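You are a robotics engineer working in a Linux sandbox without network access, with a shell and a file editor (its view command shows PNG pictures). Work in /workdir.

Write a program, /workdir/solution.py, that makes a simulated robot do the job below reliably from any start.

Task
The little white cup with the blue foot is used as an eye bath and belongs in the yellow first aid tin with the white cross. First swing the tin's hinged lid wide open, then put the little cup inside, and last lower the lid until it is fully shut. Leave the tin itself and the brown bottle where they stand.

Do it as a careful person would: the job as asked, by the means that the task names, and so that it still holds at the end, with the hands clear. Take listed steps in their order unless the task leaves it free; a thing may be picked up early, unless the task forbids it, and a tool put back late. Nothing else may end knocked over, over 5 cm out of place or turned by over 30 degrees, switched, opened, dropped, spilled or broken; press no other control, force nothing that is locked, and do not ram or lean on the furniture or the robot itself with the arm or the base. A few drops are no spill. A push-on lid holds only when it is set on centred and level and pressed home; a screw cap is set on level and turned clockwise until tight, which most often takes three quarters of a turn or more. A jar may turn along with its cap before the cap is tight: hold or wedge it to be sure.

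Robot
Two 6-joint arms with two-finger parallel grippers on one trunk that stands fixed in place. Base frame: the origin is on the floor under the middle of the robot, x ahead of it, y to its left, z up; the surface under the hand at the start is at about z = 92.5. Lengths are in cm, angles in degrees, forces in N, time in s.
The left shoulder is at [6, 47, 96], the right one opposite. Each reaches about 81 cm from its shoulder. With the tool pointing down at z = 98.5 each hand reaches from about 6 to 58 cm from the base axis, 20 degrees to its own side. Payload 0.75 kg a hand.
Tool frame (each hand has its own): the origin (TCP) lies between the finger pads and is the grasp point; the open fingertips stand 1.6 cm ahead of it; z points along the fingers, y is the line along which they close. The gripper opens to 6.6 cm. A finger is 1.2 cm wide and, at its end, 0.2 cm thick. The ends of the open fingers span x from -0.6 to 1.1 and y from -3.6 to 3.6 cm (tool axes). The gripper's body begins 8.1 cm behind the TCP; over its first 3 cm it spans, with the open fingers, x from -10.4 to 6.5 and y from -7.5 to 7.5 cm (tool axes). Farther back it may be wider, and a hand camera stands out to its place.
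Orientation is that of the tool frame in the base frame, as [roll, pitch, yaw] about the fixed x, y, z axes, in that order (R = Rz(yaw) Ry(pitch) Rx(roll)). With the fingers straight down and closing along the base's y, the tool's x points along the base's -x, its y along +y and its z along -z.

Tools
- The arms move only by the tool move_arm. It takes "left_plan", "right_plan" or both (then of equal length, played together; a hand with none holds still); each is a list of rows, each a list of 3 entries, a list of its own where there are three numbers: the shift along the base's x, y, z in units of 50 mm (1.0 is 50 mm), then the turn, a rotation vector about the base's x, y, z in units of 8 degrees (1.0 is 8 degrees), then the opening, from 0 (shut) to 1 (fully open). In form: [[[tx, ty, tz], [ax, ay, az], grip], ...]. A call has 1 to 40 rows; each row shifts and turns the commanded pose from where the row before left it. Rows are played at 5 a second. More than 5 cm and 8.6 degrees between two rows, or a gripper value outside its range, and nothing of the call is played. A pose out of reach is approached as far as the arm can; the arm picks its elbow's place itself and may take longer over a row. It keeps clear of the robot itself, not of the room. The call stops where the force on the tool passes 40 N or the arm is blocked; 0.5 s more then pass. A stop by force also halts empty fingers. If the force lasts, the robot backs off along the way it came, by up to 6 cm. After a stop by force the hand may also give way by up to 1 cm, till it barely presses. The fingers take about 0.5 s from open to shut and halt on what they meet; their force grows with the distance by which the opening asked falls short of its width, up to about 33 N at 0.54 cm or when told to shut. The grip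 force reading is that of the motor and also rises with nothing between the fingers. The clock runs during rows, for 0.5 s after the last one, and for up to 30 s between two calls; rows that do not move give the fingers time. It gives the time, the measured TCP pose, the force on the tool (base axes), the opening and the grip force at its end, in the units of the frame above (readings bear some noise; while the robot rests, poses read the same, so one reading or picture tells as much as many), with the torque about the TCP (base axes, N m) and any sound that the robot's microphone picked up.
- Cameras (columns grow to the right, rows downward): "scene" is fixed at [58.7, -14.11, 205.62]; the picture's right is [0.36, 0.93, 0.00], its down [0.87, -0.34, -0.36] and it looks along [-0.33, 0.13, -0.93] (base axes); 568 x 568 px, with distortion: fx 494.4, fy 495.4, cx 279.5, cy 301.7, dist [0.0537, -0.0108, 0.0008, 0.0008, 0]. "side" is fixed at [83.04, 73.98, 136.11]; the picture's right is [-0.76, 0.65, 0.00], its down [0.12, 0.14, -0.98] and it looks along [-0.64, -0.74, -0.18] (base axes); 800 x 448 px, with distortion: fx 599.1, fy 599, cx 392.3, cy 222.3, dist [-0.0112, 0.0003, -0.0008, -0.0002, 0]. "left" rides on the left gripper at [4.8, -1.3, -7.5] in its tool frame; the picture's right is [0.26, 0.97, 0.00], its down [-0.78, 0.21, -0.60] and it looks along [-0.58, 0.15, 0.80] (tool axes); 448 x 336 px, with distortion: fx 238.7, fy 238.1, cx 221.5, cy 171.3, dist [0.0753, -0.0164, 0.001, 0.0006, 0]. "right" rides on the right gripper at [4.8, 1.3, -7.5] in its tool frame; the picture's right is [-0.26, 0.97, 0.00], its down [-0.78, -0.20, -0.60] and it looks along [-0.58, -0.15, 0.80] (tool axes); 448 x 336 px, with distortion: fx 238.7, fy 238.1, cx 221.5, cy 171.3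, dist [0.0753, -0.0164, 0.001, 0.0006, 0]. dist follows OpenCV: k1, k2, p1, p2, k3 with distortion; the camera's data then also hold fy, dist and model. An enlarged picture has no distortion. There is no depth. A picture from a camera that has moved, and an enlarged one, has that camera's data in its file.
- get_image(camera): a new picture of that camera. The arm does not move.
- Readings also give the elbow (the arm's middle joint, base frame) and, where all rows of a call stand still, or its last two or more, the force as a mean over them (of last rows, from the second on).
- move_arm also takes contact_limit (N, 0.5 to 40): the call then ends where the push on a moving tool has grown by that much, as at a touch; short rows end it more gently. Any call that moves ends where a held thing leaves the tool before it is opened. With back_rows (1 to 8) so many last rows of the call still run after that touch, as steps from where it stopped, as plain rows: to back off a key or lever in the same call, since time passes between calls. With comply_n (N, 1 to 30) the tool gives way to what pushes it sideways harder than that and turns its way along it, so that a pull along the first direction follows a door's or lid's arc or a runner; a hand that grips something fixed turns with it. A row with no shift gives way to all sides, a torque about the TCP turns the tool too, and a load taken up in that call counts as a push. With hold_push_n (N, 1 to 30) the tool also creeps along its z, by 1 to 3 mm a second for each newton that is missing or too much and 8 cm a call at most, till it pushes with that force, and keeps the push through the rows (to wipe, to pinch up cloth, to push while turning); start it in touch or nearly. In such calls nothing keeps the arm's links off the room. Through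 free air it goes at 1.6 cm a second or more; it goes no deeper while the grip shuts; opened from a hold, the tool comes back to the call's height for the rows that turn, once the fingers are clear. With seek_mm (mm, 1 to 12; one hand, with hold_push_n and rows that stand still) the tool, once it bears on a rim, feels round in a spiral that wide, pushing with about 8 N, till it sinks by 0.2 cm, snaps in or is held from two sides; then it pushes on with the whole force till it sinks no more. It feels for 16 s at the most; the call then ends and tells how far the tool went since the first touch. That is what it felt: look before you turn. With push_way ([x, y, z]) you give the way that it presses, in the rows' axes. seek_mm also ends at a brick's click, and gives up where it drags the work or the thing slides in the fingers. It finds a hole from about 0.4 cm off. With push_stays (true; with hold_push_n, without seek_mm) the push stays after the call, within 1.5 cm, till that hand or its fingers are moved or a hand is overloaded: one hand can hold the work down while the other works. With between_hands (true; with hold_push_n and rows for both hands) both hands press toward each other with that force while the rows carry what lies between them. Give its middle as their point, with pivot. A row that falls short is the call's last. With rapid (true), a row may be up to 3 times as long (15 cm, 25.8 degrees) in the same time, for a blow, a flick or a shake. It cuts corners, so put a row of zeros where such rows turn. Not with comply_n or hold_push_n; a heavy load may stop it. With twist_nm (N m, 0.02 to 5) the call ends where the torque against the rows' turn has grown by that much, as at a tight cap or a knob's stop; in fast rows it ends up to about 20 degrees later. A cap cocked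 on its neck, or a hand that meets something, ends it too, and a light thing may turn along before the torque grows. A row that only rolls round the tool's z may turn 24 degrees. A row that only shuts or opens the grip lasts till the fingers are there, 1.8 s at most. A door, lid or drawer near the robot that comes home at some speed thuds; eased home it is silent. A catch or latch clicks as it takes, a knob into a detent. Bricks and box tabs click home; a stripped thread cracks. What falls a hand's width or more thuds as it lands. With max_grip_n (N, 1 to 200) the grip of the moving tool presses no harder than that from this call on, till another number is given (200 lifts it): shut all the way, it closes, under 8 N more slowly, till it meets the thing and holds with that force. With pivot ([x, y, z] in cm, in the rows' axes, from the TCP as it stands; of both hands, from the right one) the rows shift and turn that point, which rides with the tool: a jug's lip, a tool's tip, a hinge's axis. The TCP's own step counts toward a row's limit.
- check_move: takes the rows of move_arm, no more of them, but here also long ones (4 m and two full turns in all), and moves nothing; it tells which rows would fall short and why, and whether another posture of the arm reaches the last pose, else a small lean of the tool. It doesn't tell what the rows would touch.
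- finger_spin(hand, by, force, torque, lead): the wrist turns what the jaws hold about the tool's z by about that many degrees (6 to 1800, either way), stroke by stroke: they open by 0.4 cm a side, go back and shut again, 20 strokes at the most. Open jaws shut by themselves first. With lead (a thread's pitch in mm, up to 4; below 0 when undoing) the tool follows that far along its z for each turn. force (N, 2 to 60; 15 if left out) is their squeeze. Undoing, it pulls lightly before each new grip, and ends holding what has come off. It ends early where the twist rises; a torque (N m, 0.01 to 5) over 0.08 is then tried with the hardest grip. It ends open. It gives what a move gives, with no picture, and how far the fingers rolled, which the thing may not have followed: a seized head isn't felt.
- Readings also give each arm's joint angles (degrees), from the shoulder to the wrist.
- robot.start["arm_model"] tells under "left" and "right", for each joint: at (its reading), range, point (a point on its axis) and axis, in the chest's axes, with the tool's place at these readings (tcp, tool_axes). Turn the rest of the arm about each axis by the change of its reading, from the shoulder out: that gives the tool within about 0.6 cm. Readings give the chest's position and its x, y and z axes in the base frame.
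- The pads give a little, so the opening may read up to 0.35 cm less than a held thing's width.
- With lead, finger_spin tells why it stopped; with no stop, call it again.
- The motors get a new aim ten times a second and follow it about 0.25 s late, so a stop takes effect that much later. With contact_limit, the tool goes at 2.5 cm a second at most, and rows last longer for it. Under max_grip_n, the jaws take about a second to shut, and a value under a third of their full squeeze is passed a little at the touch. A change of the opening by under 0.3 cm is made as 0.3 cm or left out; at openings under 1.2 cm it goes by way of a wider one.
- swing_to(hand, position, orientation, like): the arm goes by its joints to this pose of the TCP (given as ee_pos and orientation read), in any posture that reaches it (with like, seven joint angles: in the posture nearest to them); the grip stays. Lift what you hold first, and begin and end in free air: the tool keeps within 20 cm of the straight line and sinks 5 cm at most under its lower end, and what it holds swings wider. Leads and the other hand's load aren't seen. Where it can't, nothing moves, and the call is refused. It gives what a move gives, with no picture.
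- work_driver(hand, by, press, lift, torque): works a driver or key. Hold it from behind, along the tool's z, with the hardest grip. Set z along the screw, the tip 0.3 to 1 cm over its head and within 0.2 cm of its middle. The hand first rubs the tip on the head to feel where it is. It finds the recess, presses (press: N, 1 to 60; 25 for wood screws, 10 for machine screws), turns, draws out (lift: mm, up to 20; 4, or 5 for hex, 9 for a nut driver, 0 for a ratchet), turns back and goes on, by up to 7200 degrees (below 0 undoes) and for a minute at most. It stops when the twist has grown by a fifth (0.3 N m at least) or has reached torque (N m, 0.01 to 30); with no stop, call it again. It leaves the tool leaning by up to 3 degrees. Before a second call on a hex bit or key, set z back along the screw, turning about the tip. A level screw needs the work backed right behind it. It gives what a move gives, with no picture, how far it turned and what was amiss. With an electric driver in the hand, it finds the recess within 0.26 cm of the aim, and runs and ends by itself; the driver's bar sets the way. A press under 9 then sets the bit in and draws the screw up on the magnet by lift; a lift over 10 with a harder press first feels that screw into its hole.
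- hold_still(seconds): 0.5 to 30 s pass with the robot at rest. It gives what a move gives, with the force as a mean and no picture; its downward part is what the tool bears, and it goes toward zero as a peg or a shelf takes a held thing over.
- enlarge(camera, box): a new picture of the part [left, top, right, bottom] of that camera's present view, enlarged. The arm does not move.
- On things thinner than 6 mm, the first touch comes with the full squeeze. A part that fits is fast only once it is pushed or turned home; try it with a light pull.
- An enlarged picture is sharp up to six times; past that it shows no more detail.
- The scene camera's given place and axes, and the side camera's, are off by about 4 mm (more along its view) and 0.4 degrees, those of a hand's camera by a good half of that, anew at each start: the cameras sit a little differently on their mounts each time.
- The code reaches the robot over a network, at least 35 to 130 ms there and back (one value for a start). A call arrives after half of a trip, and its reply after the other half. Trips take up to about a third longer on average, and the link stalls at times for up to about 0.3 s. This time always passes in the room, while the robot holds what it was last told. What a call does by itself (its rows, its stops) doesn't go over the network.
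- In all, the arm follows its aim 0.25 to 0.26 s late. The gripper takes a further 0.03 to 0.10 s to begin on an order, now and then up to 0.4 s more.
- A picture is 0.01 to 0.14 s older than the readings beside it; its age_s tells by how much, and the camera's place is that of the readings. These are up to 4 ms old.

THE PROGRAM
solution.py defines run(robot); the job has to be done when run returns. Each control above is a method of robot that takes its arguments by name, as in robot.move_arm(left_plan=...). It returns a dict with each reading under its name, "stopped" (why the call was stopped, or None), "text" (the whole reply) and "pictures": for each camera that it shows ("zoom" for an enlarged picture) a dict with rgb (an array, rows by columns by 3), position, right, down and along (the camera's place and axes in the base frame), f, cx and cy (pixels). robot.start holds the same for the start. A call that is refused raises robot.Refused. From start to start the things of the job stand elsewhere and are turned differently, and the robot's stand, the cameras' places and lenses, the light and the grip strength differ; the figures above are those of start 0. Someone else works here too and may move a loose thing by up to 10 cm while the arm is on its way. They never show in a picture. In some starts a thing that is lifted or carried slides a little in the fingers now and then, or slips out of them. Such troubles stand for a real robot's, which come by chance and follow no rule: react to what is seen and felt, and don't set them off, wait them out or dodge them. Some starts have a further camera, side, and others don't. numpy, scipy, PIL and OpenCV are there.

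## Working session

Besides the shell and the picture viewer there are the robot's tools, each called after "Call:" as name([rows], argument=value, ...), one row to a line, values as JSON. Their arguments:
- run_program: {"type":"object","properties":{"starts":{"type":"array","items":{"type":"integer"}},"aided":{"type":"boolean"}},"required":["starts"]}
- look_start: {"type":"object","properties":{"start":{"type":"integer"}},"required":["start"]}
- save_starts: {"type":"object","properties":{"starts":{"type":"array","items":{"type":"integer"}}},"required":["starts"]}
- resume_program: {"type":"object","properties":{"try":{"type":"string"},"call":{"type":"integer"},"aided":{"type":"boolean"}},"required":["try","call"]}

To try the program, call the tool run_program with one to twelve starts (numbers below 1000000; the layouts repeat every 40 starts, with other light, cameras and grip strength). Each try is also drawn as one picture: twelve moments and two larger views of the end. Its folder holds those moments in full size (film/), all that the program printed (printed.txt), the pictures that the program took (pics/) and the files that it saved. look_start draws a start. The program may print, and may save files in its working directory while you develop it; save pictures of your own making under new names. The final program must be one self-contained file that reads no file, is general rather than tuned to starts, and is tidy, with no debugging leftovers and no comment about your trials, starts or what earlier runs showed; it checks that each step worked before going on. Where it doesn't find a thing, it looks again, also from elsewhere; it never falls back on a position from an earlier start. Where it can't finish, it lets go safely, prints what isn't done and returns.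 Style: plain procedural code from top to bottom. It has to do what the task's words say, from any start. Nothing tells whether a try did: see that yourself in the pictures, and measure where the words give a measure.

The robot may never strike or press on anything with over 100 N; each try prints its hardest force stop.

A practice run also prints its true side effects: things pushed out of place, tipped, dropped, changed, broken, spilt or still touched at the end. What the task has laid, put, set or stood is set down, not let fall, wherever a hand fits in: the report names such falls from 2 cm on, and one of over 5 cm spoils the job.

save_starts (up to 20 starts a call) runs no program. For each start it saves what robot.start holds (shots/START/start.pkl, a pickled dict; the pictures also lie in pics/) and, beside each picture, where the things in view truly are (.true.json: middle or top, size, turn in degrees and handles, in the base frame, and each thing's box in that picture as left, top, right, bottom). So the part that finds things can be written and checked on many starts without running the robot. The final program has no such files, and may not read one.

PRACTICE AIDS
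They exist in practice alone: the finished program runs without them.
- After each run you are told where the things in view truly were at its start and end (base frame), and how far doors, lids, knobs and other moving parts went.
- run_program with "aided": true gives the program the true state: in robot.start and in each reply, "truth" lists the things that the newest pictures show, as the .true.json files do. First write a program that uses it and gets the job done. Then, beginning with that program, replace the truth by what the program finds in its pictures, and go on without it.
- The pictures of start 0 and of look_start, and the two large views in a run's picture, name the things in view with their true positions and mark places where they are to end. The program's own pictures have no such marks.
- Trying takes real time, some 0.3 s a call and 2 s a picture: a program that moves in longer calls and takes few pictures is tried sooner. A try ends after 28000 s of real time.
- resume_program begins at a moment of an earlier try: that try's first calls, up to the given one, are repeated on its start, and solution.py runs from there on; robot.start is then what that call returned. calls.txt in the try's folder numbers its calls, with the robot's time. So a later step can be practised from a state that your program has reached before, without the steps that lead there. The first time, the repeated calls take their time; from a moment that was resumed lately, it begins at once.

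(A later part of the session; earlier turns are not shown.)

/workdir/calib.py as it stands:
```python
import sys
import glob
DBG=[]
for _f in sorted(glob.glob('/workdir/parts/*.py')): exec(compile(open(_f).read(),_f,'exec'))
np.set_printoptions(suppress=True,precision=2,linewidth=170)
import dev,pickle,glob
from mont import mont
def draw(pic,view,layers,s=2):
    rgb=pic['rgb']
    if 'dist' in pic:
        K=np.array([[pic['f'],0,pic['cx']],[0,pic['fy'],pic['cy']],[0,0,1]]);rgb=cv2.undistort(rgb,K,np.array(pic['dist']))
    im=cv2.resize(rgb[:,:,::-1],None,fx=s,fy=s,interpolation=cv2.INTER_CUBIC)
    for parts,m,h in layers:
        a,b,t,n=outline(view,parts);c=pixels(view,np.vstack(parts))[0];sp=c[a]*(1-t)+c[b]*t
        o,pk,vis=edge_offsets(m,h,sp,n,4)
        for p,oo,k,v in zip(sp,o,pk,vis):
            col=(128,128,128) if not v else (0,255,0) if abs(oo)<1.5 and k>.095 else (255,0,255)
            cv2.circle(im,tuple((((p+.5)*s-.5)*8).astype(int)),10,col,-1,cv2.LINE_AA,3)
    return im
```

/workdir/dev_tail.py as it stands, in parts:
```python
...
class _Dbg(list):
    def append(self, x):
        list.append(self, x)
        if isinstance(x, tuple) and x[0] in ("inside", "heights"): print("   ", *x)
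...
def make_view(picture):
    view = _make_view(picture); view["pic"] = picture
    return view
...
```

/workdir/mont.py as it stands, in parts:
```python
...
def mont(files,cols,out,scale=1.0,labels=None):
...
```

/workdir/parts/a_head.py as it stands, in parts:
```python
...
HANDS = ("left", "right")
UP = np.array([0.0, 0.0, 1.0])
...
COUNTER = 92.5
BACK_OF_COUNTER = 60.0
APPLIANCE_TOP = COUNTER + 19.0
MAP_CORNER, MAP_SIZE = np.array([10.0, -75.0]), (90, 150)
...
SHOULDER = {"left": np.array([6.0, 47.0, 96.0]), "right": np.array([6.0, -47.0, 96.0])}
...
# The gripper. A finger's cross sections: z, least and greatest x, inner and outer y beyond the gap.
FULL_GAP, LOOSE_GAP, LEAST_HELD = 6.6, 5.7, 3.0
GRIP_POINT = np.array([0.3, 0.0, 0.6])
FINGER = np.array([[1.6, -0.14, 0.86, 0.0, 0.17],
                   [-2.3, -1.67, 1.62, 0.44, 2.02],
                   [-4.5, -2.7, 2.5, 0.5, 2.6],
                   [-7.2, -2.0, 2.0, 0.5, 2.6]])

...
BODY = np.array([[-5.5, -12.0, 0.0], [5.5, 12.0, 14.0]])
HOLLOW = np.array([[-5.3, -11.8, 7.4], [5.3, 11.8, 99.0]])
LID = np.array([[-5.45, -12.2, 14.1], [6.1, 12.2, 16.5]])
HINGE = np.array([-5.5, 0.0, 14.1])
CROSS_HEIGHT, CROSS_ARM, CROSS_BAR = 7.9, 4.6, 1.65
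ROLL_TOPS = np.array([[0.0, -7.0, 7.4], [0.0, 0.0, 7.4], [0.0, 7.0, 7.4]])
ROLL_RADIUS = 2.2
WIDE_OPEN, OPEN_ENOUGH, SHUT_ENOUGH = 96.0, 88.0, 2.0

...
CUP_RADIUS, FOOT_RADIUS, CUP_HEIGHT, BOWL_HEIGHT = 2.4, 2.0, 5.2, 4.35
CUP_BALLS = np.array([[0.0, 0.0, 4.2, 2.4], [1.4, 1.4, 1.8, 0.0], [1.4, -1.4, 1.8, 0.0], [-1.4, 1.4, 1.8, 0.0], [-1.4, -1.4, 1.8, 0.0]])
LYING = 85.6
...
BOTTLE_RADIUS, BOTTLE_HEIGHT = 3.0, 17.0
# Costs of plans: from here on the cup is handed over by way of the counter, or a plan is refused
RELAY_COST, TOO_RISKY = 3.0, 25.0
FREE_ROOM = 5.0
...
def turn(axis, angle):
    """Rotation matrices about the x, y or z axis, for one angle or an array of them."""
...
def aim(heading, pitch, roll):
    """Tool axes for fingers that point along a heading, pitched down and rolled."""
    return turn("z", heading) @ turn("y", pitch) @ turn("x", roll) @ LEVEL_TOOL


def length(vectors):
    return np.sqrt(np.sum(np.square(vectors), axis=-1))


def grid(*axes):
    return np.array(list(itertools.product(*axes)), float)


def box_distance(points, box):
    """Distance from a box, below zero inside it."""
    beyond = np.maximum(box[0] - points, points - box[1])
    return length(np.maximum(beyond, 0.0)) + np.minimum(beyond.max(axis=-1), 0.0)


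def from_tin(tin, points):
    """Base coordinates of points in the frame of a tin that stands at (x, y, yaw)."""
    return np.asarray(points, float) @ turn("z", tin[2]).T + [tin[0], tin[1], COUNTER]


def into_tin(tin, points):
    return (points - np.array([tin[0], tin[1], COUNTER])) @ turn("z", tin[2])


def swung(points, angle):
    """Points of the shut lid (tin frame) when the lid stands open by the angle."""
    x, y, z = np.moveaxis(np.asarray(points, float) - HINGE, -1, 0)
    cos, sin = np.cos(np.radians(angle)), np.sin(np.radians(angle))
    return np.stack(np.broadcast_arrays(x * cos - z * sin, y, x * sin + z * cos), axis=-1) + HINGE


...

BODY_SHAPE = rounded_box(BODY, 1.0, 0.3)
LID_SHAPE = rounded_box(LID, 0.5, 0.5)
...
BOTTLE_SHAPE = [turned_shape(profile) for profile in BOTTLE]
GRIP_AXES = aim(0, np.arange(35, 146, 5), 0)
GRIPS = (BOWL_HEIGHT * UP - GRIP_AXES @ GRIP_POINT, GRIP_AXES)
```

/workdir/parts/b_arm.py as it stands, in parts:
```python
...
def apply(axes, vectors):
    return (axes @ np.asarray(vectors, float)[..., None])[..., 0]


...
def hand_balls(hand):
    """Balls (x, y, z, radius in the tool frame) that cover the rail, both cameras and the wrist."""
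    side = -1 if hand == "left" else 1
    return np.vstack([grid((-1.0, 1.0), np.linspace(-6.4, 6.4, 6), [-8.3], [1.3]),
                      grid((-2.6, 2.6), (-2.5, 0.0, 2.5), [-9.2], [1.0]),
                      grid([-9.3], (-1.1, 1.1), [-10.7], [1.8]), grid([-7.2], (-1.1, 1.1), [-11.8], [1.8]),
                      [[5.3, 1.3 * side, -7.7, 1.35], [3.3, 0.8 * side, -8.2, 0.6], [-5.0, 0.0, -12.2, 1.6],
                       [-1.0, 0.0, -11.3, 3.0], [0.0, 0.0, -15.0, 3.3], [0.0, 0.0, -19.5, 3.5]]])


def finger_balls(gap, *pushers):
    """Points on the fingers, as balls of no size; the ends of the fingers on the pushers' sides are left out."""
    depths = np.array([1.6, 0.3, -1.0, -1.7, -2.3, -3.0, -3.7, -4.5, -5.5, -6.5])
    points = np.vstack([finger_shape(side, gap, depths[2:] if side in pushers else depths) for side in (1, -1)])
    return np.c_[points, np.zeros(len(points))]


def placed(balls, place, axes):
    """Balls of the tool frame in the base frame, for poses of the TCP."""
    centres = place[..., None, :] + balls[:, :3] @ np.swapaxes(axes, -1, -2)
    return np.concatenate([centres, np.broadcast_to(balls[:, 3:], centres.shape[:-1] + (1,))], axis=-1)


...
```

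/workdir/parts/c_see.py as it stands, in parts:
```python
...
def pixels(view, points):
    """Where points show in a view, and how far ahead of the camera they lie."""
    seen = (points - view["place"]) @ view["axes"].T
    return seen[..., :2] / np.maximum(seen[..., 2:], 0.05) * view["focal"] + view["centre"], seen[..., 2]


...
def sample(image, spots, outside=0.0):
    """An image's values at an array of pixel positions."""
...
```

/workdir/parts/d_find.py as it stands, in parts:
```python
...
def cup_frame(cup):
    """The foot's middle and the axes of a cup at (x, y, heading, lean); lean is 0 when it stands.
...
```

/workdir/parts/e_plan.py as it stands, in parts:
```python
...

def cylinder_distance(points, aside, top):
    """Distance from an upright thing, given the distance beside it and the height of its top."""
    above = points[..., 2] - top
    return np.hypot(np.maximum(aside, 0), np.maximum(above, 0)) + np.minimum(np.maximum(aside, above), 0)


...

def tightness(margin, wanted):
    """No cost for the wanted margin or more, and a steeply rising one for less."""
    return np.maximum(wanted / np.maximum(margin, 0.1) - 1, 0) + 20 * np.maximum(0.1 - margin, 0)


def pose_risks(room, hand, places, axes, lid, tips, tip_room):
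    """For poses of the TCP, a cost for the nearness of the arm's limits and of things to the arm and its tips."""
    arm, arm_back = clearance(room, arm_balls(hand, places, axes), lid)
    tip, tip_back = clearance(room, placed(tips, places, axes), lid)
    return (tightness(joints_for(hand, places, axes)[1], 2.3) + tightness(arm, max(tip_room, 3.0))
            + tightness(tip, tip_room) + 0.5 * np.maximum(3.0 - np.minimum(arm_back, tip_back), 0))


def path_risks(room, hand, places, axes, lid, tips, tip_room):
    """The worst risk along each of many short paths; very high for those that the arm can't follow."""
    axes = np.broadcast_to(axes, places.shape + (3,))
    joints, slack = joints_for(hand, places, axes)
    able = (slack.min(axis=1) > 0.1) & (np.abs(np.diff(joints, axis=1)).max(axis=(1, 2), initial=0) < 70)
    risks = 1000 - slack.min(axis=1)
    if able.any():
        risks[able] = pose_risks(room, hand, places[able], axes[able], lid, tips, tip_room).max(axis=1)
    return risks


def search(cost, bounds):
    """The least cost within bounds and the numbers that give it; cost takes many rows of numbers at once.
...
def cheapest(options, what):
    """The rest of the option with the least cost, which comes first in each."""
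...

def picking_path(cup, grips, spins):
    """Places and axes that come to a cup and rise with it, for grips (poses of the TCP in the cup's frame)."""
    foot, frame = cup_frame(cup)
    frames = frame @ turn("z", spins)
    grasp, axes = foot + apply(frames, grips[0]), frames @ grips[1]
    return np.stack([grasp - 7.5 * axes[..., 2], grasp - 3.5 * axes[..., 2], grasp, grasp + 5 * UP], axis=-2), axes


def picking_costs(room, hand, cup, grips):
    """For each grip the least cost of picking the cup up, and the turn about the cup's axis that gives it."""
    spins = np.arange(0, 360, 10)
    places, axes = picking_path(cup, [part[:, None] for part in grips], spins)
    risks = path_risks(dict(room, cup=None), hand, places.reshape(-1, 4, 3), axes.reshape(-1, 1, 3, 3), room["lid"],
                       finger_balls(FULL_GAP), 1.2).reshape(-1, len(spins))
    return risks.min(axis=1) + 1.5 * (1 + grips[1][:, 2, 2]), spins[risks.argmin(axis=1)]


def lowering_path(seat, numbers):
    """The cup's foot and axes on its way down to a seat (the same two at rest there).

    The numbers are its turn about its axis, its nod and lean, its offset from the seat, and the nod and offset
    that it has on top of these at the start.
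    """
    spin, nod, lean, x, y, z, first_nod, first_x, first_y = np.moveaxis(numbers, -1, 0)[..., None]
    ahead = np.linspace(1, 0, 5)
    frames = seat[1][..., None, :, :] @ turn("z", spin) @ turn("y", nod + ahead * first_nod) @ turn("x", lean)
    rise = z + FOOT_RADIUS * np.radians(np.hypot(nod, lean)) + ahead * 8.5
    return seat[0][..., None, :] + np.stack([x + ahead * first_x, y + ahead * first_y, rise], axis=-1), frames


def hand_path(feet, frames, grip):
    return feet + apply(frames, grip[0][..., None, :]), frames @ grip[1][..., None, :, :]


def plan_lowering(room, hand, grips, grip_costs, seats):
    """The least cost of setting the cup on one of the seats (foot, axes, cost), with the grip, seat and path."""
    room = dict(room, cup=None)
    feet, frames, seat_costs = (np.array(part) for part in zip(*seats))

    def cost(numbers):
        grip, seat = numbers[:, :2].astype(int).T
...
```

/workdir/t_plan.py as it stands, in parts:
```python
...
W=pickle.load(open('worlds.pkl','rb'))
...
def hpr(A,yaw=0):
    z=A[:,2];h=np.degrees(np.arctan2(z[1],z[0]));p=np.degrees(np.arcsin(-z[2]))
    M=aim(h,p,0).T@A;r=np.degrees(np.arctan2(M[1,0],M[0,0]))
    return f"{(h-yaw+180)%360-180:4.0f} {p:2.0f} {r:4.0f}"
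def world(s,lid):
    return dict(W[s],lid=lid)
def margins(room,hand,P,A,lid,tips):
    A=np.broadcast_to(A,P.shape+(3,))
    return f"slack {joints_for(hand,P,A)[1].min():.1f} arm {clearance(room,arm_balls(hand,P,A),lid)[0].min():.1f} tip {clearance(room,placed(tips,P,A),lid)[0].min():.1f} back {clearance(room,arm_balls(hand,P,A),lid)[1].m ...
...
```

View /workdir/v/m.png

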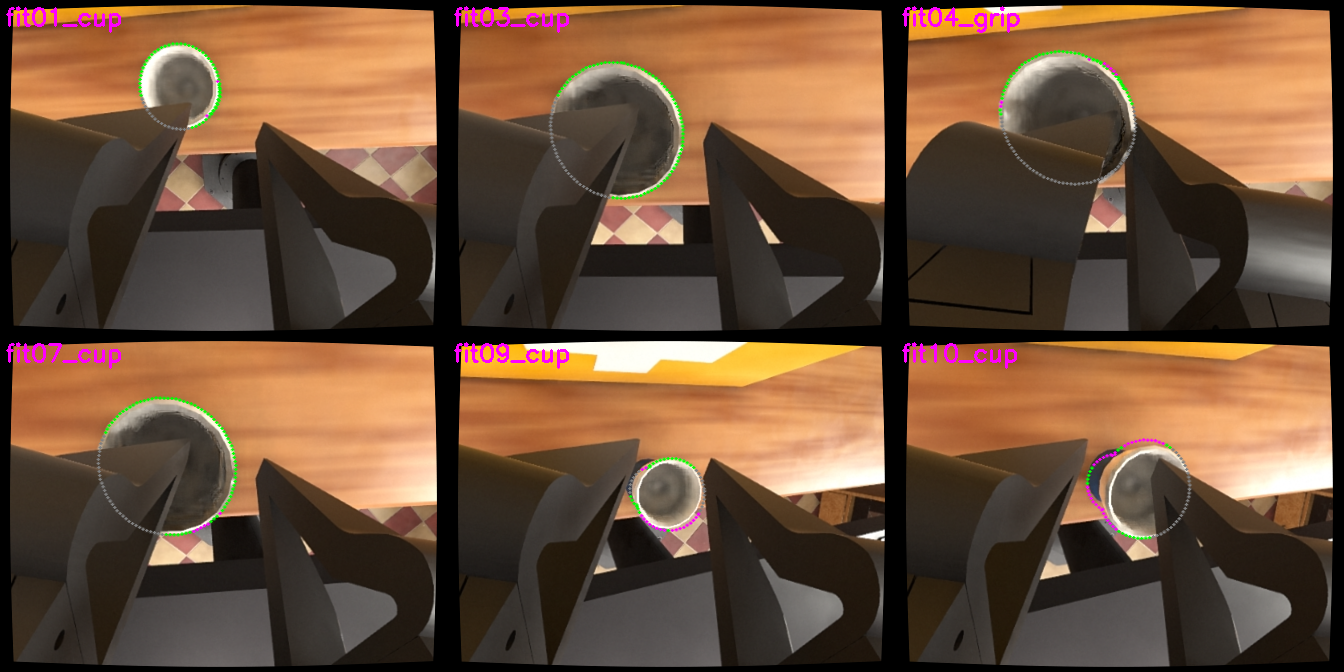

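```bash
cd /workdir; mkdir -p old/parts2 && cp parts/*.py old/parts2/; python3 - <<'EOF'
import re
def sub(path, old, new, count=1):
    s = open(path).read(); assert s.count(old) >= 1, (path, old); open(path, "w").write(s.replace(old, new, count))
a = "parts/a_head.py"
sub(a, """FULL_GAP, LOOSE_GAP, LEAST_HELD = 6.6, 5.7, 3.0
GRIP_POINT = np.array([0.3, 0.0, 0.6])
""", """FULL_GAP, PICKING_PLAY, LEAVING_PLAY = 6.6, 2.1, 1.1
""")
sub(a, """                   [-4.5, -2.7, 2.5, 0.5, 2.6],
                   [-7.2, -2.0, 2.0, 0.5, 2.6]])""", """                   [-3.6, -2.2, 2.2, 0.5, 2.55],
                   [-5.0, -2.7, 3.1, 0.5, 2.8],
                   [-7.5, -2.0, 2.2, 0.6, 2.8]])""")
sub(a, """HOLLOW = np.array([[-5.3, -11.8, 7.4], [5.3, 11.8, 99.0]])
""", "")
sub(a, "HINGE = np.array([-5.5, 0.0, 14.1])\n", "HINGE, WALL = np.array([-5.5, 0.0, 14.1]), 0.2\n")
sub(a, "WIDE_OPEN, OPEN_ENOUGH, SHUT_ENOUGH = 96.0, 88.0, 2.0", "WIDE_OPEN, OPEN_ENOUGH, SHUT_ENOUGH = 98.0, 90.0, 2.0")
sub(a, """BODY_SHAPE = rounded_box""", '''def bowl_grips(pitches):
    """Poses of the TCP in the cup's frame (by slope and pitch) with a finger on either side of the bowl, and its width."""
    axes = aim(0, pitches, 0)[None]
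    return BOWL_HEIGHT * UP - axes @ [0.3, 0.0, 0.6], axes, 4.7


def rim_grips(pitches, slopes):
    """The same with the bowl's wall between the fingers, which takes less room; the slope's sign picks the side."""
    axes = turn("x", -slopes)[:, None] @ aim(0, pitches, 0)
    depths = np.interp(np.abs(pitches - 90), (0, 30, 50), (0.9, 0.55, 0.25))
    points = np.stack(np.broadcast_arrays(0.0, np.sign(slopes)[:, None] * (2.05 - 0.17 * depths), CUP_HEIGHT - depths), axis=-1)
    return points - axes @ [0.36, 0.0, 0.8], axes, 0.6


BODY_SHAPE = rounded_box''')
sub(a, """GRIP_AXES = aim(0, np.arange(35, 146, 5), 0)
GRIPS = (BOWL_HEIGHT * UP - GRIP_AXES @ GRIP_POINT, GRIP_AXES)
""", """GRIPS = [bowl_grips(np.arange(35, 146, 5)), rim_grips(np.arange(40, 141, 5), np.array([-13, -8, -3, 3, 8, 13]))]
""")
b = "parts/b_arm.py"
sub(b, """    return np.vstack([grid((-1.0, 1.0), np.linspace(-6.4, 6.4, 6), [-8.3], [1.3]),
                      grid((-2.6, 2.6), (-2.5, 0.0, 2.5), [-9.2], [1.0]),
                      grid([-9.3], (-1.1, 1.1), [-10.7], [1.8]), grid([-7.2], (-1.1, 1.1), [-11.8], [1.8]),
                      [[5.3, 1.3 * side, -7.7, 1.35], [3.3, 0.8 * side, -8.2, 0.6], [-5.0, 0.0, -12.2, 1.6],""",
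"""    return np.vstack([grid((-1.5, 1.5), np.linspace(-7.1, 7.1, 9), [-8.0], [0.7]), grid((-1.5, 1.5), (-7.1, 7.1), [-9.8], [0.7]),
                      grid((-2.8, 2.8), (-2.5, 0.0, 2.5), [-9.9], [0.8]),
                      grid([-9.3], (-1.1, 1.1), [-11.2], [1.8]), grid([-7.2], (-1.1, 1.1), [-12.2], [1.8]),
                      [[5.4, 1.4 * side, -8.1, 1.3], [3.3, 0.8 * side, -8.6, 0.6], [-5.0, 0.0, -12.5, 1.6],""")
sub(b, """    depths = np.array([1.6, 0.3, -1.0, -1.7, -2.3, -3.0, -3.7, -4.5, -5.5, -6.5])""",
"""    depths = np.array([1.6, 0.3, -1.0, -1.9, -2.8, -3.6, -4.3, -5.0, -6.2])""")
sub(b, '''"""Points on the fingers, as balls of no size; the ends''', '''"""Small balls along the fingers' edges; the ends''')
sub(b, "return np.c_[points, np.zeros(len(points))]", "return np.c_[points, np.full(len(points), 0.1)]")

e = "parts/e_plan.py"
s = open(e).read()
i, j = s.index("def cylinder_distance"), s.index("def tightness")
s = s[:i] + '''def upright_distance(balls, aside, height):
    """The least distance of balls from an upright thing, given their centres' distance beside it and its height."""
    above = balls[..., 2] - COUNTER - height
    distances = np.hypot(np.maximum(aside, 0), np.maximum(above, 0)) + np.minimum(np.maximum(aside, above), 0)
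    return (distances - balls[..., 3]).min(axis=-1)


def clearance(room, balls, lid):
    """The least distance of a body of balls from the counter and the things on it, and from its cluttered back."""
    distances = [(balls[..., 2] - balls[..., 3]).min(axis=-1) - COUNTER]
    if room["tin"] is not None:
        local = into_tin(room["tin"], balls[..., :3])
        beside = box_distance(local[..., :2], BODY[:, :2])
        # A body is either outside the tin or reaches in through its mouth; it can't be on both sides of the thin wall.
        distances += [np.maximum(upright_distance(balls, beside, BODY[1, 2]),
                                 upright_distance(balls, np.maximum(-beside - WALL, beside - 4), BODY[1, 2])),
                      (box_distance(swung(local, -np.asarray(lid)[..., None]), LID) - balls[..., 3]).min(axis=-1)]
    for name, radius, height in (("bottle", BOTTLE_RADIUS + 0.5, BOTTLE_HEIGHT), ("cup", CUP_RADIUS + 1, CUP_HEIGHT)):
        if room[name] is not None:
            distances.append(upright_distance(balls, length(balls[..., :2] - room[name][:2]) - radius, height))
    aside = sample(room["clutter"], (balls[..., :2] - MAP_CORNER)[..., ::-1], 20.0)
    return np.min(distances, axis=0), upright_distance(balls, aside, APPLIANCE_HEIGHT)


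''' + s[j:]
i, j = s.index("def picking_path"), len(s)
s = s[:i] + '''def picking_path(cup, grips, spins):
    """Places and axes that come to a cup and rise with it, for grips (poses of the TCP in the cup's frame)."""
    foot, frame = cup_frame(cup)
    frames = frame @ turn("z", spins)
    grasp, axes = foot + apply(frames, grips[0]), frames @ grips[1]
    return np.stack([grasp - 7.5 * axes[..., 2], grasp - 3.5 * axes[..., 2], grasp, grasp + 5 * UP], axis=-2), axes


def grip_costs(grips):
    """Steep grips hold better than flat ones, and wide ones better than narrow ones."""
    return 1.5 * (1 + grips[1][..., 2, 2]) + 0.4 / grips[2]


def one_grip(grips, index):
    return grips[0][index], grips[1][index], grips[2]


def as_table(grip):
    return grip[0][None, None], grip[1][None, None], grip[2]


def picking_gap(grip):
    return min(grip[2] + PICKING_PLAY, FULL_GAP)


def picking_costs(room, hand, cup, grips):
    """For each grip the least cost of picking the cup up, and the turn about the cup's axis that gives it."""
    spins = np.arange(0, 360, 10)
    places, axes = picking_path(cup, [part[:, :, None] for part in grips[:2]], spins)
    risks = path_risks(dict(room, cup=None), hand, places.reshape(-1, 4, 3), axes.reshape(-1, 1, 3, 3), room["lid"],
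                       finger_balls(picking_gap(grips)), 1.2).reshape(places.shape[:3])
    return risks.min(axis=-1) + grip_costs(grips), spins[risks.argmin(axis=-1)]


def lowering_path(seat, numbers):
    """The cup's foot and axes on its way down to a seat (the same two at rest there).

    The numbers are its turn about its axis, its nod and lean, and the further nod and the offset that it has at the start.
    """
    spin, nod, lean, first_nod, x, y = np.moveaxis(numbers, -1, 0)[..., None]
    heights = np.array([8.5, 6.0, 3.6, 1.4, 0.0])
    ahead = (heights / heights[0]) ** 1.5
    frames = seat[1][..., None, :, :] @ turn("z", spin) @ turn("y", nod + ahead * first_nod) @ turn("x", lean)
    rise = heights + 0.15 + FOOT_RADIUS * np.radians(np.hypot(nod, lean))
    return seat[0][..., None, :] + np.stack([ahead * x, ahead * y, rise], axis=-1), frames


def hand_path(feet, frames, grip):
    return feet + apply(frames, grip[0][..., None, :]), frames @ grip[1][..., None, :, :]


def plan_lowering(room, hand, grips, costs, seats):
    """The least cost of setting the cup on one of the seats (foot, axes, cost), with the grip's index, the seat and the path."""
    room = dict(room, cup=None)
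    feet, frames, seat_costs = (np.array(part) for part in zip(*seats))

    def cost(numbers):
        index, seat = tuple(numbers[:, :2].astype(int).T), numbers[:, 2].astype(int)
        _, nod, lean, first_nod, x, y = numbers[:, 3:].T
        path = lowering_path((feet[seat], frames[seat]), numbers[:, 3:])
        risks = path_risks(room, hand, *hand_path(*path, one_grip(grips, index)), room["lid"],
                           finger_balls(grips[2] + LEAVING_PLAY), 1.5, 2.2)
        return (risks + tightness(clearance(room, placed(CUP_BALLS, *path), room["lid"])[0].min(axis=1), 1.8) + costs[index]
                + seat_costs[seat] + (nod / 8) ** 2 + (lean / 5) ** 2 + (first_nod / 25) ** 2 + (x * x + y * y) / 15)

    least, numbers = search(cost, [(0, count - 0.01) for count in (*costs.shape, len(seats))]
                            + [(-270, 270), (-14, 14), (-9, 9), (-25, 25), (-4, 4), (-4, 4)])
    seat = seats[int(numbers[2])]
    DBG.append((hand, least, numbers))
    return least, tuple(numbers[:2].astype(int)), seat, lowering_path(seat, numbers[3:])


def tin_seats(room):
    """The floor of the tin is taken by bandage rolls, so the cup is stood on one of them."""
    return [(top, np.eye(3), 0.0) for top in from_tin(room["tin"], ROLL_TOPS)]


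def counter_seats(room, hand, onward_hand, onward_grip):
    """Free spots from which the cup can be taken on; a lying cup may first be turned with its mouth to the arm."""
    seats = []
    for spot in room["free spots"]:
        cost = picking_costs(room, onward_hand, np.r_[spot, 0, 0], as_table(onward_grip))[0].item()
        seats.append((*cup_frame(np.r_[spot, 0, 0]), cost))
        if room["cup"][3]:
            heading = np.degrees(np.arctan2(*(SHOULDER[hand][:2] - spot)[::-1]))
            seats.append((*cup_frame(np.r_[spot, heading, LYING]), cost + 2 * RELAY_COST))
    return sorted(seats, key=lambda seat: seat[2])


def best_carrying(room, ways, seats):
    """Of the ways (hand, grips, their costs) to hold the cup, the best for the seats: its cost, hand, grip and seat."""
    best = (np.inf,)
    for hand, grips, costs in sorted(ways, key=lambda way: way[2].min()):
        if costs.min() < best[0]:
            cost, index, seat, _ = plan_lowering(room, hand, grips, costs, seats(hand))
            best = min(best, (cost, hand, one_grip(grips, index), seat), key=lambda option: option[0])
    return best


def plan_carrying(room):
    """The hand, its grip and turn for picking the cup up, and the seats to take it to.

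    Where no hand does well both at the cup and in the tin, the cup is first taken to a better spot on the counter.
    """
    ways = [(hand, grips, picking_costs(room, hand, room["cup"], grips)[0]) for hand in HANDS for grips in GRIPS]
    direct, hand, grip, _ = best_carrying(room, ways, lambda _: tin_seats(room))
    options = [(direct, hand, grip, tin_seats(room))]
    if direct > RELAY_COST and len(room["free spots"]):
        onward, *second, _ = best_carrying(room, [(hand, grips, grip_costs(grips)) for hand, grips, _ in ways], lambda _: tin_seats(room))
        if direct > onward + RELAY_COST:
            cost, hand, grip, seat = best_carrying(room, ways, lambda hand: counter_seats(room, hand, *second))
            options.append((cost + onward + RELAY_COST, hand, grip, [seat]))
            DBG.append(("relay", onward, second, cost, direct))
    hand, grip, seats = cheapest(options, "the cup and the tin")
    return hand, grip, picking_costs(room, hand, room["cup"], as_table(grip))[1].item(), seats


'''
s = s.replace("def pose_risks(room, hand, places, axes, lid, tips, tip_room):", "def pose_risks(room, hand, places, axes, lid, tips, tip_room, arm_room=3.0):")
s = s.replace("tightness(arm, max(tip_room, 3.0))", "tightness(arm, max(tip_room, arm_room))")
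s = s.replace("def path_risks(room, hand, places, axes, lid, tips, tip_room):", "def path_risks(room, hand, places, axes, lid, tips, *wanted):")
s = s.replace("axes[able], lid, tips, tip_room).max(axis=1)", "axes[able], lid, tips, *wanted).max(axis=1)")
open(e, "w").write(s)
sub(a, "APPLIANCE_TOP = COUNTER + 19.0", "APPLIANCE_HEIGHT = 19.0")
EOF
cat > t_carry.py <<'EOF'
from t_plan import *
import calib
def describe(room,h,g,seats):
    l,_,seat,path=plan_lowering(room,h,as_table(g),np.zeros((1,1)),seats);n=calib.DBG[-1][2]
    P,A=hand_path(*path,g); z=g[1][:,2]; pit=np.degrees(np.arctan2(-z[2],z[0])); sl=np.degrees(np.arcsin(-g[1][2,1]))
    return f"{h[0]} {'bowl' if g[2]>1 else 'rim '} p{pit:4.0f} s{sl:3.0f} seat {int(n[2])} nod {n[4]:3.0f} {n[5]:3.0f} hpr {hpr(A[-1],room['tin'][2])} l={l:.1f} "+margins(dict(room,cup=None),h,P,A,room['lid'],finger_balls(g[2]+LEAVING_PLAY))
if __name__=='__main__':
  for s in map(int,sys.argv[1:]):
    t0=time.time();calib.DBG.clear();room=world(s,97.)
    o=f"{s:2d} {W[s]['tin'].round(0)} "
    try:
        h,g,spin,seats=plan_carrying(room);c=calib.DBG[-1]; t=time.time()-t0
        if len(seats)==1:
            r=calib.DBG[-2]; o+=f"RELAY {h[0]}{g[2]} {r[3]:.1f} (direct {min(r[4],99):.0f}) "+describe(room,*r[2],tin_seats(room))
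        else: o+=describe(room,h,g,seats)
        o+=f" c={c:.1f} {t:.0f}s"
    except Unfinished as e: o+=f"FAIL {calib.DBG[-1]}"
    print(o,flush=True)
EOF
export OMP_NUM_THREADS=1; (python3 t_carry.py $(seq 0 19) > /tmp/c0.txt 2>&1 &) ; timeout 560 python3 t_carry.py $(seq 20 39) > /tmp/c1.txt 2>&1; cat /tmp/c0.txt /tmp/c1.txt
```

```text
 0 [34. 10. 17.] r rim  p  50 s -8 seat 0 nod   0  -4 hpr   93 50    7 l=5.5 slack 0.5 arm 0.7 tip 0.5 back 24.1 c=6.5 23s
 1 [  56.   13. -124.] l rim  p 131 s-13 seat 1 nod  -3  -1 hpr  126 51  161 l=0.2 slack 2.2 arm 2.1 tip 1.5 back 8.4 c=1.3 10s
 2 [ 40.  14. -42.] r rim  p 131 s-13 seat 1 nod   5   1 hpr  118 44  161 l=2.6 slack 0.7 arm 1.0 tip 1.0 back 22.4 c=3.7 31s
 3 [  38.   18. -151.] l rim  p  49 s-13 seat 0 nod   4  -1 hpr -153 52   20 l=0.4 slack 2.2 arm 2.1 tip 1.5 back 36.1 c=1.7 15s
 4 [ 42.   6. -59.] r rim  p 121 s-13 seat 1 nod   1   0 hpr  126 56  155 l=0.1 slack 2.3 arm 2.3 tip 1.6 back 16.6 c=1.0 8s
 5 [43.  6. -7.] r rim  p  50 s  3 seat 0 nod   2   4 hpr  120 52    2 l=3.2 slack 0.8 arm 1.6 tip 0.5 back 15.4 c=4.3 20s
 6 [56. 22. 33.] l rim  p 126 s 13 seat 1 nod  -1  -0 hpr -124 54 -157 l=1.6 slack 0.9 arm 2.0 tip 1.7 back 0.3 c=2.5 8s
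 7 [ 41.   1. -84.] r rim  p 116 s-13 seat 1 nod   0   0 hpr  142 62  151 l=0.0 slack 2.3 arm 2.8 tip 1.8 back 31.8 c=0.9 10s
 8 [53.  3. -5.] r rim  p  40 s  8 seat 0 nod   1   8 hpr  101 41    0 l=7.9 slack 0.4 arm 0.8 tip 0.4 back 11.8 c=9.3 26s
 9 [ 52.   7. -71.] r rim  p  45 s -3 seat 0 nod   4  -7 hpr  121 48   -5 l=3.5 slack 0.9 arm 2.2 tip 0.6 back 9.9 c=4.6 24s
10 [ 40.   6. -50.] r rim  p 121 s-13 seat 1 nod   1   0 hpr  124 56  156 l=0.2 slack 2.3 arm 2.2 tip 1.6 back 26.3 c=1.1 8s
11 [ 43.  13. 112.] r rim  p  40 s -8 seat 2 nod  -1  -9 hpr  -99 39   -1 l=9.0 slack 0.4 arm 0.9 tip 0.4 back 33.6 c=10.2 24s
12 [  51.    0. -100.] r rim  p  54 s 13 seat 1 nod  -1  -0 hpr  148 52  -21 l=0.5 slack 1.6 arm 2.0 tip 1.2 back 17.0 c=1.5 6s
13 [40.  4. 35.] l rim  p  44 s-13 seat 1 nod   5  -1 hpr -153 49   19 l=0.9 slack 1.7 arm 1.8 tip 1.3 back 15.1 c=2.3 15s
14 [59. 13. 27.] RELAY r4.7 1.4 (direct 92) l rim  p  59 s 13 seat 2 nod   3   1 hpr  -99 61  -25 l=2.9 slack 0.8 arm 1.0 tip 0.6 back 13.9 c=8.2 17s
15 [53. 26. 89.] l bowl p  55 s -0 seat 1 nod   4   0 hpr -178 59    1 l=0.4 slack 2.0 arm 2.9 tip 1.3 back 9.6 c=0.8 5s
16 [ 34.  17. -22.] l rim  p 136 s 13 seat 1 nod  -3  -2 hpr -120 46 -159 l=1.5 slack 2.2 arm 1.0 tip 1.5 back 19.8 c=2.8 18s
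17 [ 43.  -3. -18.] r rim  p 126 s-13 seat 1 nod  -0  -0 hpr  124 53  158 l=0.2 slack 2.1 arm 2.0 tip 1.5 back 9.6 c=1.2 8s
18 [ 57.   7. -64.] r rim  p  45 s  3 seat 0 nod   1   7 hpr  121 45    6 l=4.2 slack 0.7 arm 2.2 tip 0.5 back 27.1 c=5.4 15s
19 [  47.   13. -179.] RELAY r4.7 0.4 (direct 5) l bowl p 110 s -0 seat 1 nod  -0   0 hpr  176 70  179 l=0.1 slack 2.3 arm 3.2 tip 1.5 back 25.6 c=3.7 14s
20 [ 41.  15. -94.] RELAY r4.7 0.9 (direct 5) l rim  p 115 s -8 seat 1 nod   1  -0 hpr  134 63  162 l=0.0 slack 2.3 arm 2.2 tip 1.7 back 17.4 c=4.8 32s
21 [  42.   -1. -143.] r bowl p  60 s -0 seat 1 nod   2   0 hpr -179 62    1 l=0.1 slack 2.4 arm 2.2 tip 1.5 back 16.5 c=0.4 6s
22 [ 44.  -8. -54.] r rim  p 110 s -8 seat 1 nod   0  -0 hpr  131 68  158 l=0.0 slack 2.3 arm 2.5 tip 2.1 back 19.1 c=0.8 10s
23 [60. 22. 13.] l rim  p  40 s -3 seat 2 nod   6  -5 hpr -111 46   -2 l=4.8 slack 0.6 arm 0.9 tip 0.5 back 6.9 c=6.1 14s
24 [  53.   24. -173.] l bowl p 120 s -0 seat 1 nod  -4  -0 hpr -179 64 -180 l=0.3 slack 3.2 arm 4.1 tip 1.4 back 10.6 c=0.6 5s
25 [40.  2. 64.] RELAY l4.7 8.1 (direct 12) l rim  p 110 s 13 seat 1 nod   0  -0 hpr -123 66 -146 l=0.0 slack 2.3 arm 2.4 tip 2.3 back 36.2 c=11.9 36s
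26 [  47.   13. -112.] RELAY r4.7 1.0 (direct 11) l rim  p 120 s -8 seat 1 nod   0   0 hpr  130 59  164 l=0.0 slack 2.3 arm 2.2 tip 1.5 back 26.1 c=4.9 28s
27 [  39.    7. -156.] r rim  p  55 s -8 seat 1 nod  -1   0 hpr -150 54   14 l=0.1 slack 2.3 arm 2.7 tip 1.5 back 21.1 c=1.0 7s
28 [ 36.   9. 176.] r rim  p 121 s 13 seat 1 nod   1  -0 hpr -125 57 -155 l=0.1 slack 2.3 arm 2.2 tip 1.7 back 23.1 c=1.1 7s
29 [ 60.   8. 135.] RELAY r4.7 1.2 (direct 6) l rim  p  50 s  3 seat 2 nod  -0   3 hpr -176 50   -0 l=1.2 slack 1.3 arm 3.3 tip 0.8 back 9.6 c=6.4 24s
30 [48. -0. 58.] RELAY r4.7 3.0 (direct 49) l rim  p 121 s 13 seat 1 nod   1  -0 hpr -124 57 -155 l=0.1 slack 2.3 arm 2.2 tip 1.7 back 9.6 c=7.0 31s
31 [  53.   13. -100.] RELAY r4.7 1.1 (direct 28) l rim  p 126 s-13 seat 1 nod   1   1 hpr  123 52  157 l=0.4 slack 1.9 arm 1.8 tip 1.5 back 15.7 c=5.5 20s
32 [ 50.   4. 116.] r rim  p  40 s -3 seat 2 nod   7  -5 hpr -118 47   -3 l=4.1 slack 0.7 arm 1.5 tip 0.5 back 17.9 c=6.3 28s
33 [ 54.   2. -32.] r rim  p  50 s  3 seat 0 nod   0   6 hpr  119 50    4 l=3.4 slack 0.8 arm 1.6 tip 0.6 back 8.3 c=4.4 19s
34 [ 50.   6. -92.] r rim  p  50 s -3 seat 0 nod  -2  -5 hpr  165 48   -2 l=2.4 slack 1.0 arm 3.2 tip 0.7 back 9.7 c=3.4 15s
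35 [50.  4. 21.] RELAY r4.7 1.1 (direct 56) l rim  p 126 s 13 seat 1 nod   4  -2 hpr -119 49 -157 l=1.5 slack 1.3 arm 1.4 tip 1.4 back 14.0 c=6.5 28s
36 [ 38.  -8. 158.] r bowl p 105 s -0 seat 1 nod   1  -1 hpr -168 74 -177 l=0.2 slack 2.3 arm 2.4 tip 1.5 back 29.2 c=0.3 6s
37 [52. 10. 89.] l rim  p  49 s-13 seat 1 nod   4  -1 hpr -153 53   20 l=0.4 slack 2.4 arm 2.1 tip 1.5 back 22.9 c=1.7 11s
38 [ 49.   2. 144.] r rim  p 126 s 13 seat 1 nod   1  -0 hpr -123 52 -158 l=0.5 slack 1.8 arm 1.8 tip 1.4 back 13.2 c=1.5 7s
39 [43. -0. 46.] RELAY r4.7 1.9 (direct 51) l rim  p 121 s 13 seat 1 nod   1  -0 hpr -125 57 -155 l=0.1 slack 2.3 arm 2.2 tip 1.7 back 19.7 c=5.9 26s
```

```bash
cd /workdir; cat > ed.py <<'EOF'
def sub(path, old, new, count=1):
    path = path if "/" in path or path.endswith(".py") else [p for p in __import__("glob").glob("/workdir/parts/*.py") if p.split("/")[-1].startswith(path)][0]
    s = open(path).read(); assert s.count(old) >= 1, (path, old); open(path, "w").write(s.replace(old, new, count))
def func(part, name, new):
    """replace a whole top-level function"""
    import glob, re
    path = [p for p in glob.glob("/workdir/parts/*.py") if p.split("/")[-1].startswith(part)][0]
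    s = open(path).read(); i = s.index(f"def {name}(")
    m = re.search(r"\n\n\n(?=\S)", s[i:]); j = i + m.start() if m else len(s.rstrip("\n"))
    if new.strip(): s = s[:i] + new.strip("\n") + s[j:]
    else: s = s[:i] + s[j + 3:]
    open(path, "w").write(s)
EOF
python3 - <<'EOF'
from ed import *
func("e", "lowering_path", '''
def lowering_path(seat, numbers):
    """The cup's foot and axes on its way down to a seat (the same two at rest there).

    The numbers are its turn about its axis, its nod and lean, the gap left under it, and the further nod and the
    offset that it has at the start.
    """
    spin, nod, lean, gap, first_nod, x, y = np.moveaxis(numbers, -1, 0)[..., None]
    heights = np.array([8.5, 6.0, 3.6, 1.4, 0.0])
    ahead = (heights / heights[0]) ** 1.5
    frames = seat[1][..., None, :, :] @ turn("z", spin) @ turn("y", nod + ahead * first_nod) @ turn("x", lean)
    rise = heights + gap + FOOT_RADIUS * np.radians(np.hypot(nod, lean))
    return seat[0][..., None, :] + np.stack([ahead * x, ahead * y, rise], axis=-1), frames
''')
sub("e", "_, nod, lean, first_nod, x, y = numbers[:, 3:].T", "_, nod, lean, gap, first_nod, x, y = numbers[:, 3:].T")
sub("e", "(lean / 5) ** 2 + (first_nod / 25) ** 2 + (x * x + y * y) / 15)", "(lean / 5) ** 2 + (gap / 0.6) ** 2\n                + (first_nod / 25) ** 2 + (x * x + y * y) / 15)")
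sub("e", "(-14, 14), (-9, 9), (-25, 25)", "(-14, 14), (-9, 9), (0.1, 1.0), (-25, 25)")
sub("a", "RELAY_COST, TOO_RISKY = 3.0, 25.0", "RELAY_COST, TOO_RISKY = 1.5, 25.0")
EOF
sed -i 's/nod {n\[4\]:3.0f} {n\[5\]:3.0f}/nod {n[4]:3.0f} {n[5]:3.0f} gap {n[6]:.1f}/' t_carry.py
export OMP_NUM_THREADS=1; (python3 t_carry.py 0 2 5 8 9 11 14 > /tmp/c0.txt 2>&1 &) ; timeout 560 python3 t_carry.py 18 23 25 32 33 34 30 > /tmp/c1.txt 2>&1; sleep 15; cat /tmp/c0.txt /tmp/c1.txt
cat > t_map.py <<'EOF'
from t_plan import *
ims=[]
for s in map(int,sys.argv[1:]):
    st=pickle.load(open(f'shots/{s}/start.pkl','rb')); view=make_view(st['pictures']['scene']); im=draw(st['pictures']['scene'],view,[],1)
    fs=W[s]['free spots']
    for p in pixels(view,np.c_[fs,np.full(len(fs),COUNTER)])[0]: cv2.circle(im,tuple(int(x) for x in p),2,(255,0,0),-1)
    ims.append(im)
mont(ims,3,'v/m.png',0.8,sys.argv[1:])
EOF
python3 t_map.py 25 30 11 0 5 2
```

```text
 0 [34. 10. 17.] r rim  p  45 s  3 seat 0 nod  -2   5 gap 0.6 hpr  107 43    2 l=4.2 slack 0.8 arm 1.5 tip 0.6 back 24.6 c=5.5 22s
 2 [ 40.  14. -42.] r rim  p 131 s-13 seat 1 nod   6   0 gap 0.4 hpr  118 43  162 l=2.6 slack 0.9 arm 1.2 tip 1.0 back 22.4 c=3.6 55s
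 5 [43.  6. -7.] r rim  p  45 s  3 seat 0 nod   5   3 gap 0.4 hpr  119 50    0 l=2.9 slack 1.0 arm 1.8 tip 0.7 back 15.6 c=4.0 27s
 8 [53.  3. -5.] r rim  p  40 s  3 seat 0 nod  -2   5 gap 0.8 hpr  101 38    3 l=5.6 slack 0.7 arm 1.3 tip 0.5 back 11.0 c=6.8 30s
 9 [ 52.   7. -71.] r rim  p  45 s  3 seat 0 nod   3   4 gap 0.4 hpr  118 48    2 l=3.0 slack 1.0 arm 1.9 tip 0.6 back 12.8 c=4.1 28s
11 [ 43.  13. 112.] r rim  p  40 s -3 seat 2 nod  -3  -5 gap 0.9 hpr  -99 37   -2 l=5.9 slack 0.6 arm 1.1 tip 0.5 back 33.5 c=7.2 26s
18 [ 57.   7. -64.] r rim  p  40 s  3 seat 0 nod   3   5 gap 0.6 hpr  118 43    2 l=3.4 slack 1.0 arm 2.3 tip 0.7 back 27.4 c=4.6 18s
23 [60. 22. 13.] l rim  p  40 s -3 seat 2 nod   3  -4 gap 0.6 hpr -111 43   -1 l=4.0 slack 0.9 arm 1.7 tip 0.6 back 6.1 c=5.3 16s
25 [40.  2. 64.] RELAY l4.7 8.2 (direct 12) l rim  p 110 s 13 seat 1 nod   0  -0 gap 0.1 hpr -123 66 -146 l=0.0 slack 2.3 arm 2.4 tip 2.3 back 36.2 c=10.5 42s
32 [ 50.   4. 116.] r rim  p  40 s -3 seat 2 nod   5  -4 gap 0.5 hpr -119 45   -1 l=3.2 slack 1.1 arm 2.2 tip 0.7 back 18.5 c=5.4 36s
33 [ 54.   2. -32.] r rim  p  45 s  3 seat 0 nod   5   3 gap 0.5 hpr  118 50    0 l=2.8 slack 0.9 arm 1.7 tip 0.7 back 8.6 c=4.0 23s
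34 [ 50.   6. -92.] r rim  p  45 s -3 seat 0 nod   2  -4 gap 0.3 hpr  162 47   -1 l=2.0 slack 1.1 arm 2.9 tip 0.8 back 9.8 c=3.2 19s
30 [48. -0. 58.] RELAY r4.7 1.4 (direct 45) l rim  p 126 s 13 seat 1 nod  -1   1 gap 0.1 hpr -127 54 -159 l=0.2 slack 2.3 arm 2.2 tip 1.5 back 9.4 c=4.0 35s
```

View /workdir/v/m.png

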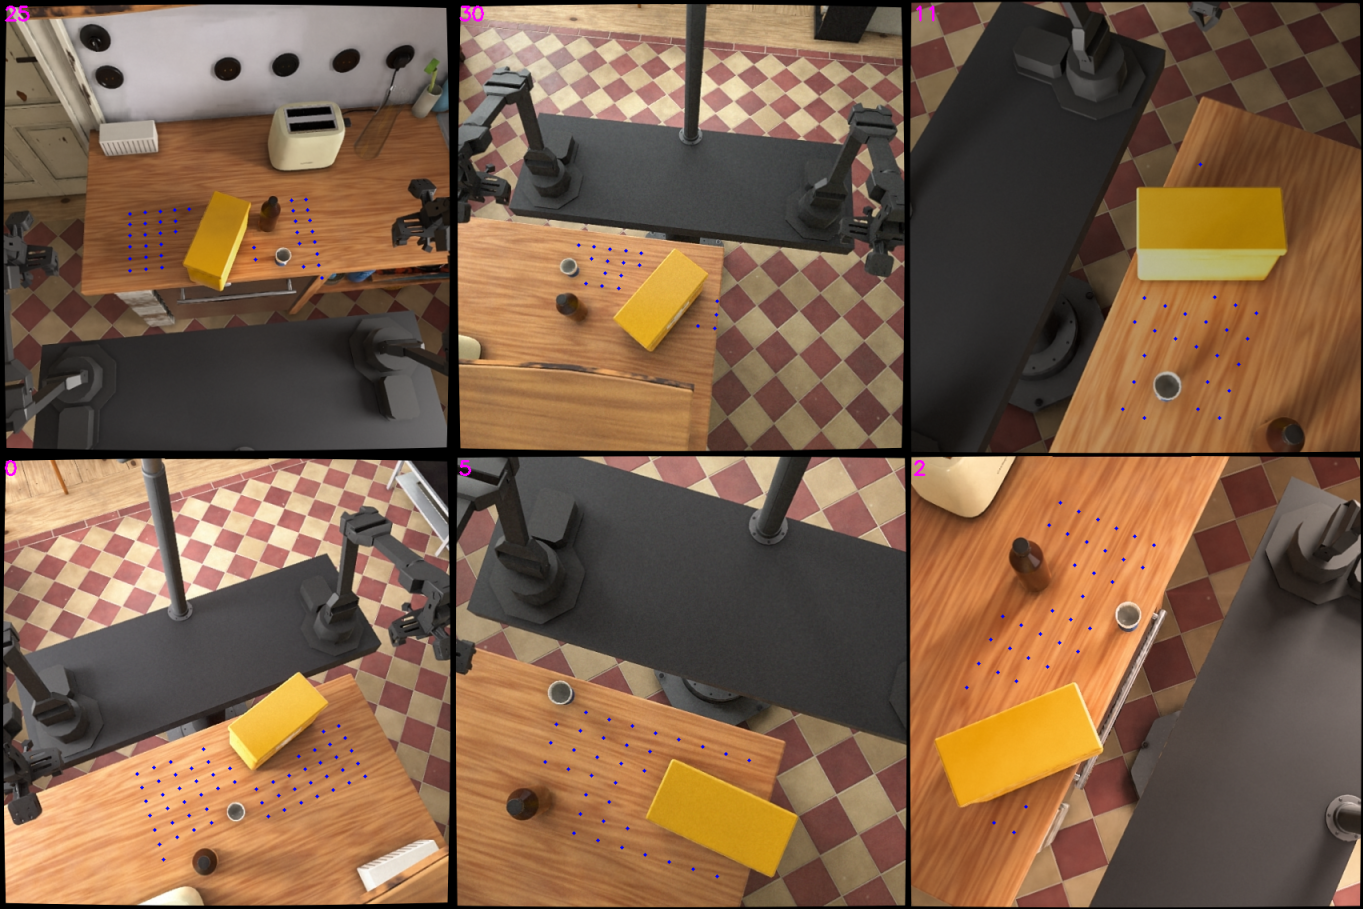

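```bash
cd /workdir; cat > t_wood.py <<'EOF'
from t_plan import *
ims=[]
for s in map(int,sys.argv[1:]):
    st=pickle.load(open(f'shots/{s}/start.pkl','rb')); view=make_view(st['pictures']['scene'])
    x, y = np.indices(MAP_SIZE) + MAP_CORNER[:, None, None]
    spots = pixels(view, np.stack([x, y, np.full(MAP_SIZE, COUNTER)], axis=-1))[0]
    rgb=draw(st['pictures']['scene'],view,[],1)
    row=[cv2.remap(rgb,spots.astype(np.float32),None,cv2.INTER_LINEAR)]
    for m,k in (("pale",280),("yellow",500),("warm",300)):
        v=sample(cv2.blur(view[m],(3,3)),spots); row.append(cv2.applyColorMap(np.clip(v*k,0,255).astype(np.uint8),cv2.COLORMAP_JET))
    ims+= [cv2.resize(r[::-1,::-1],None,fx=2.2,fy=2.2,interpolation=cv2.INTER_NEAREST) for r in row]
mont(ims,4,'v/m.png',1.0)
EOF
python3 t_wood.py 30 5 25 11 2
```

```text
(no output)
```

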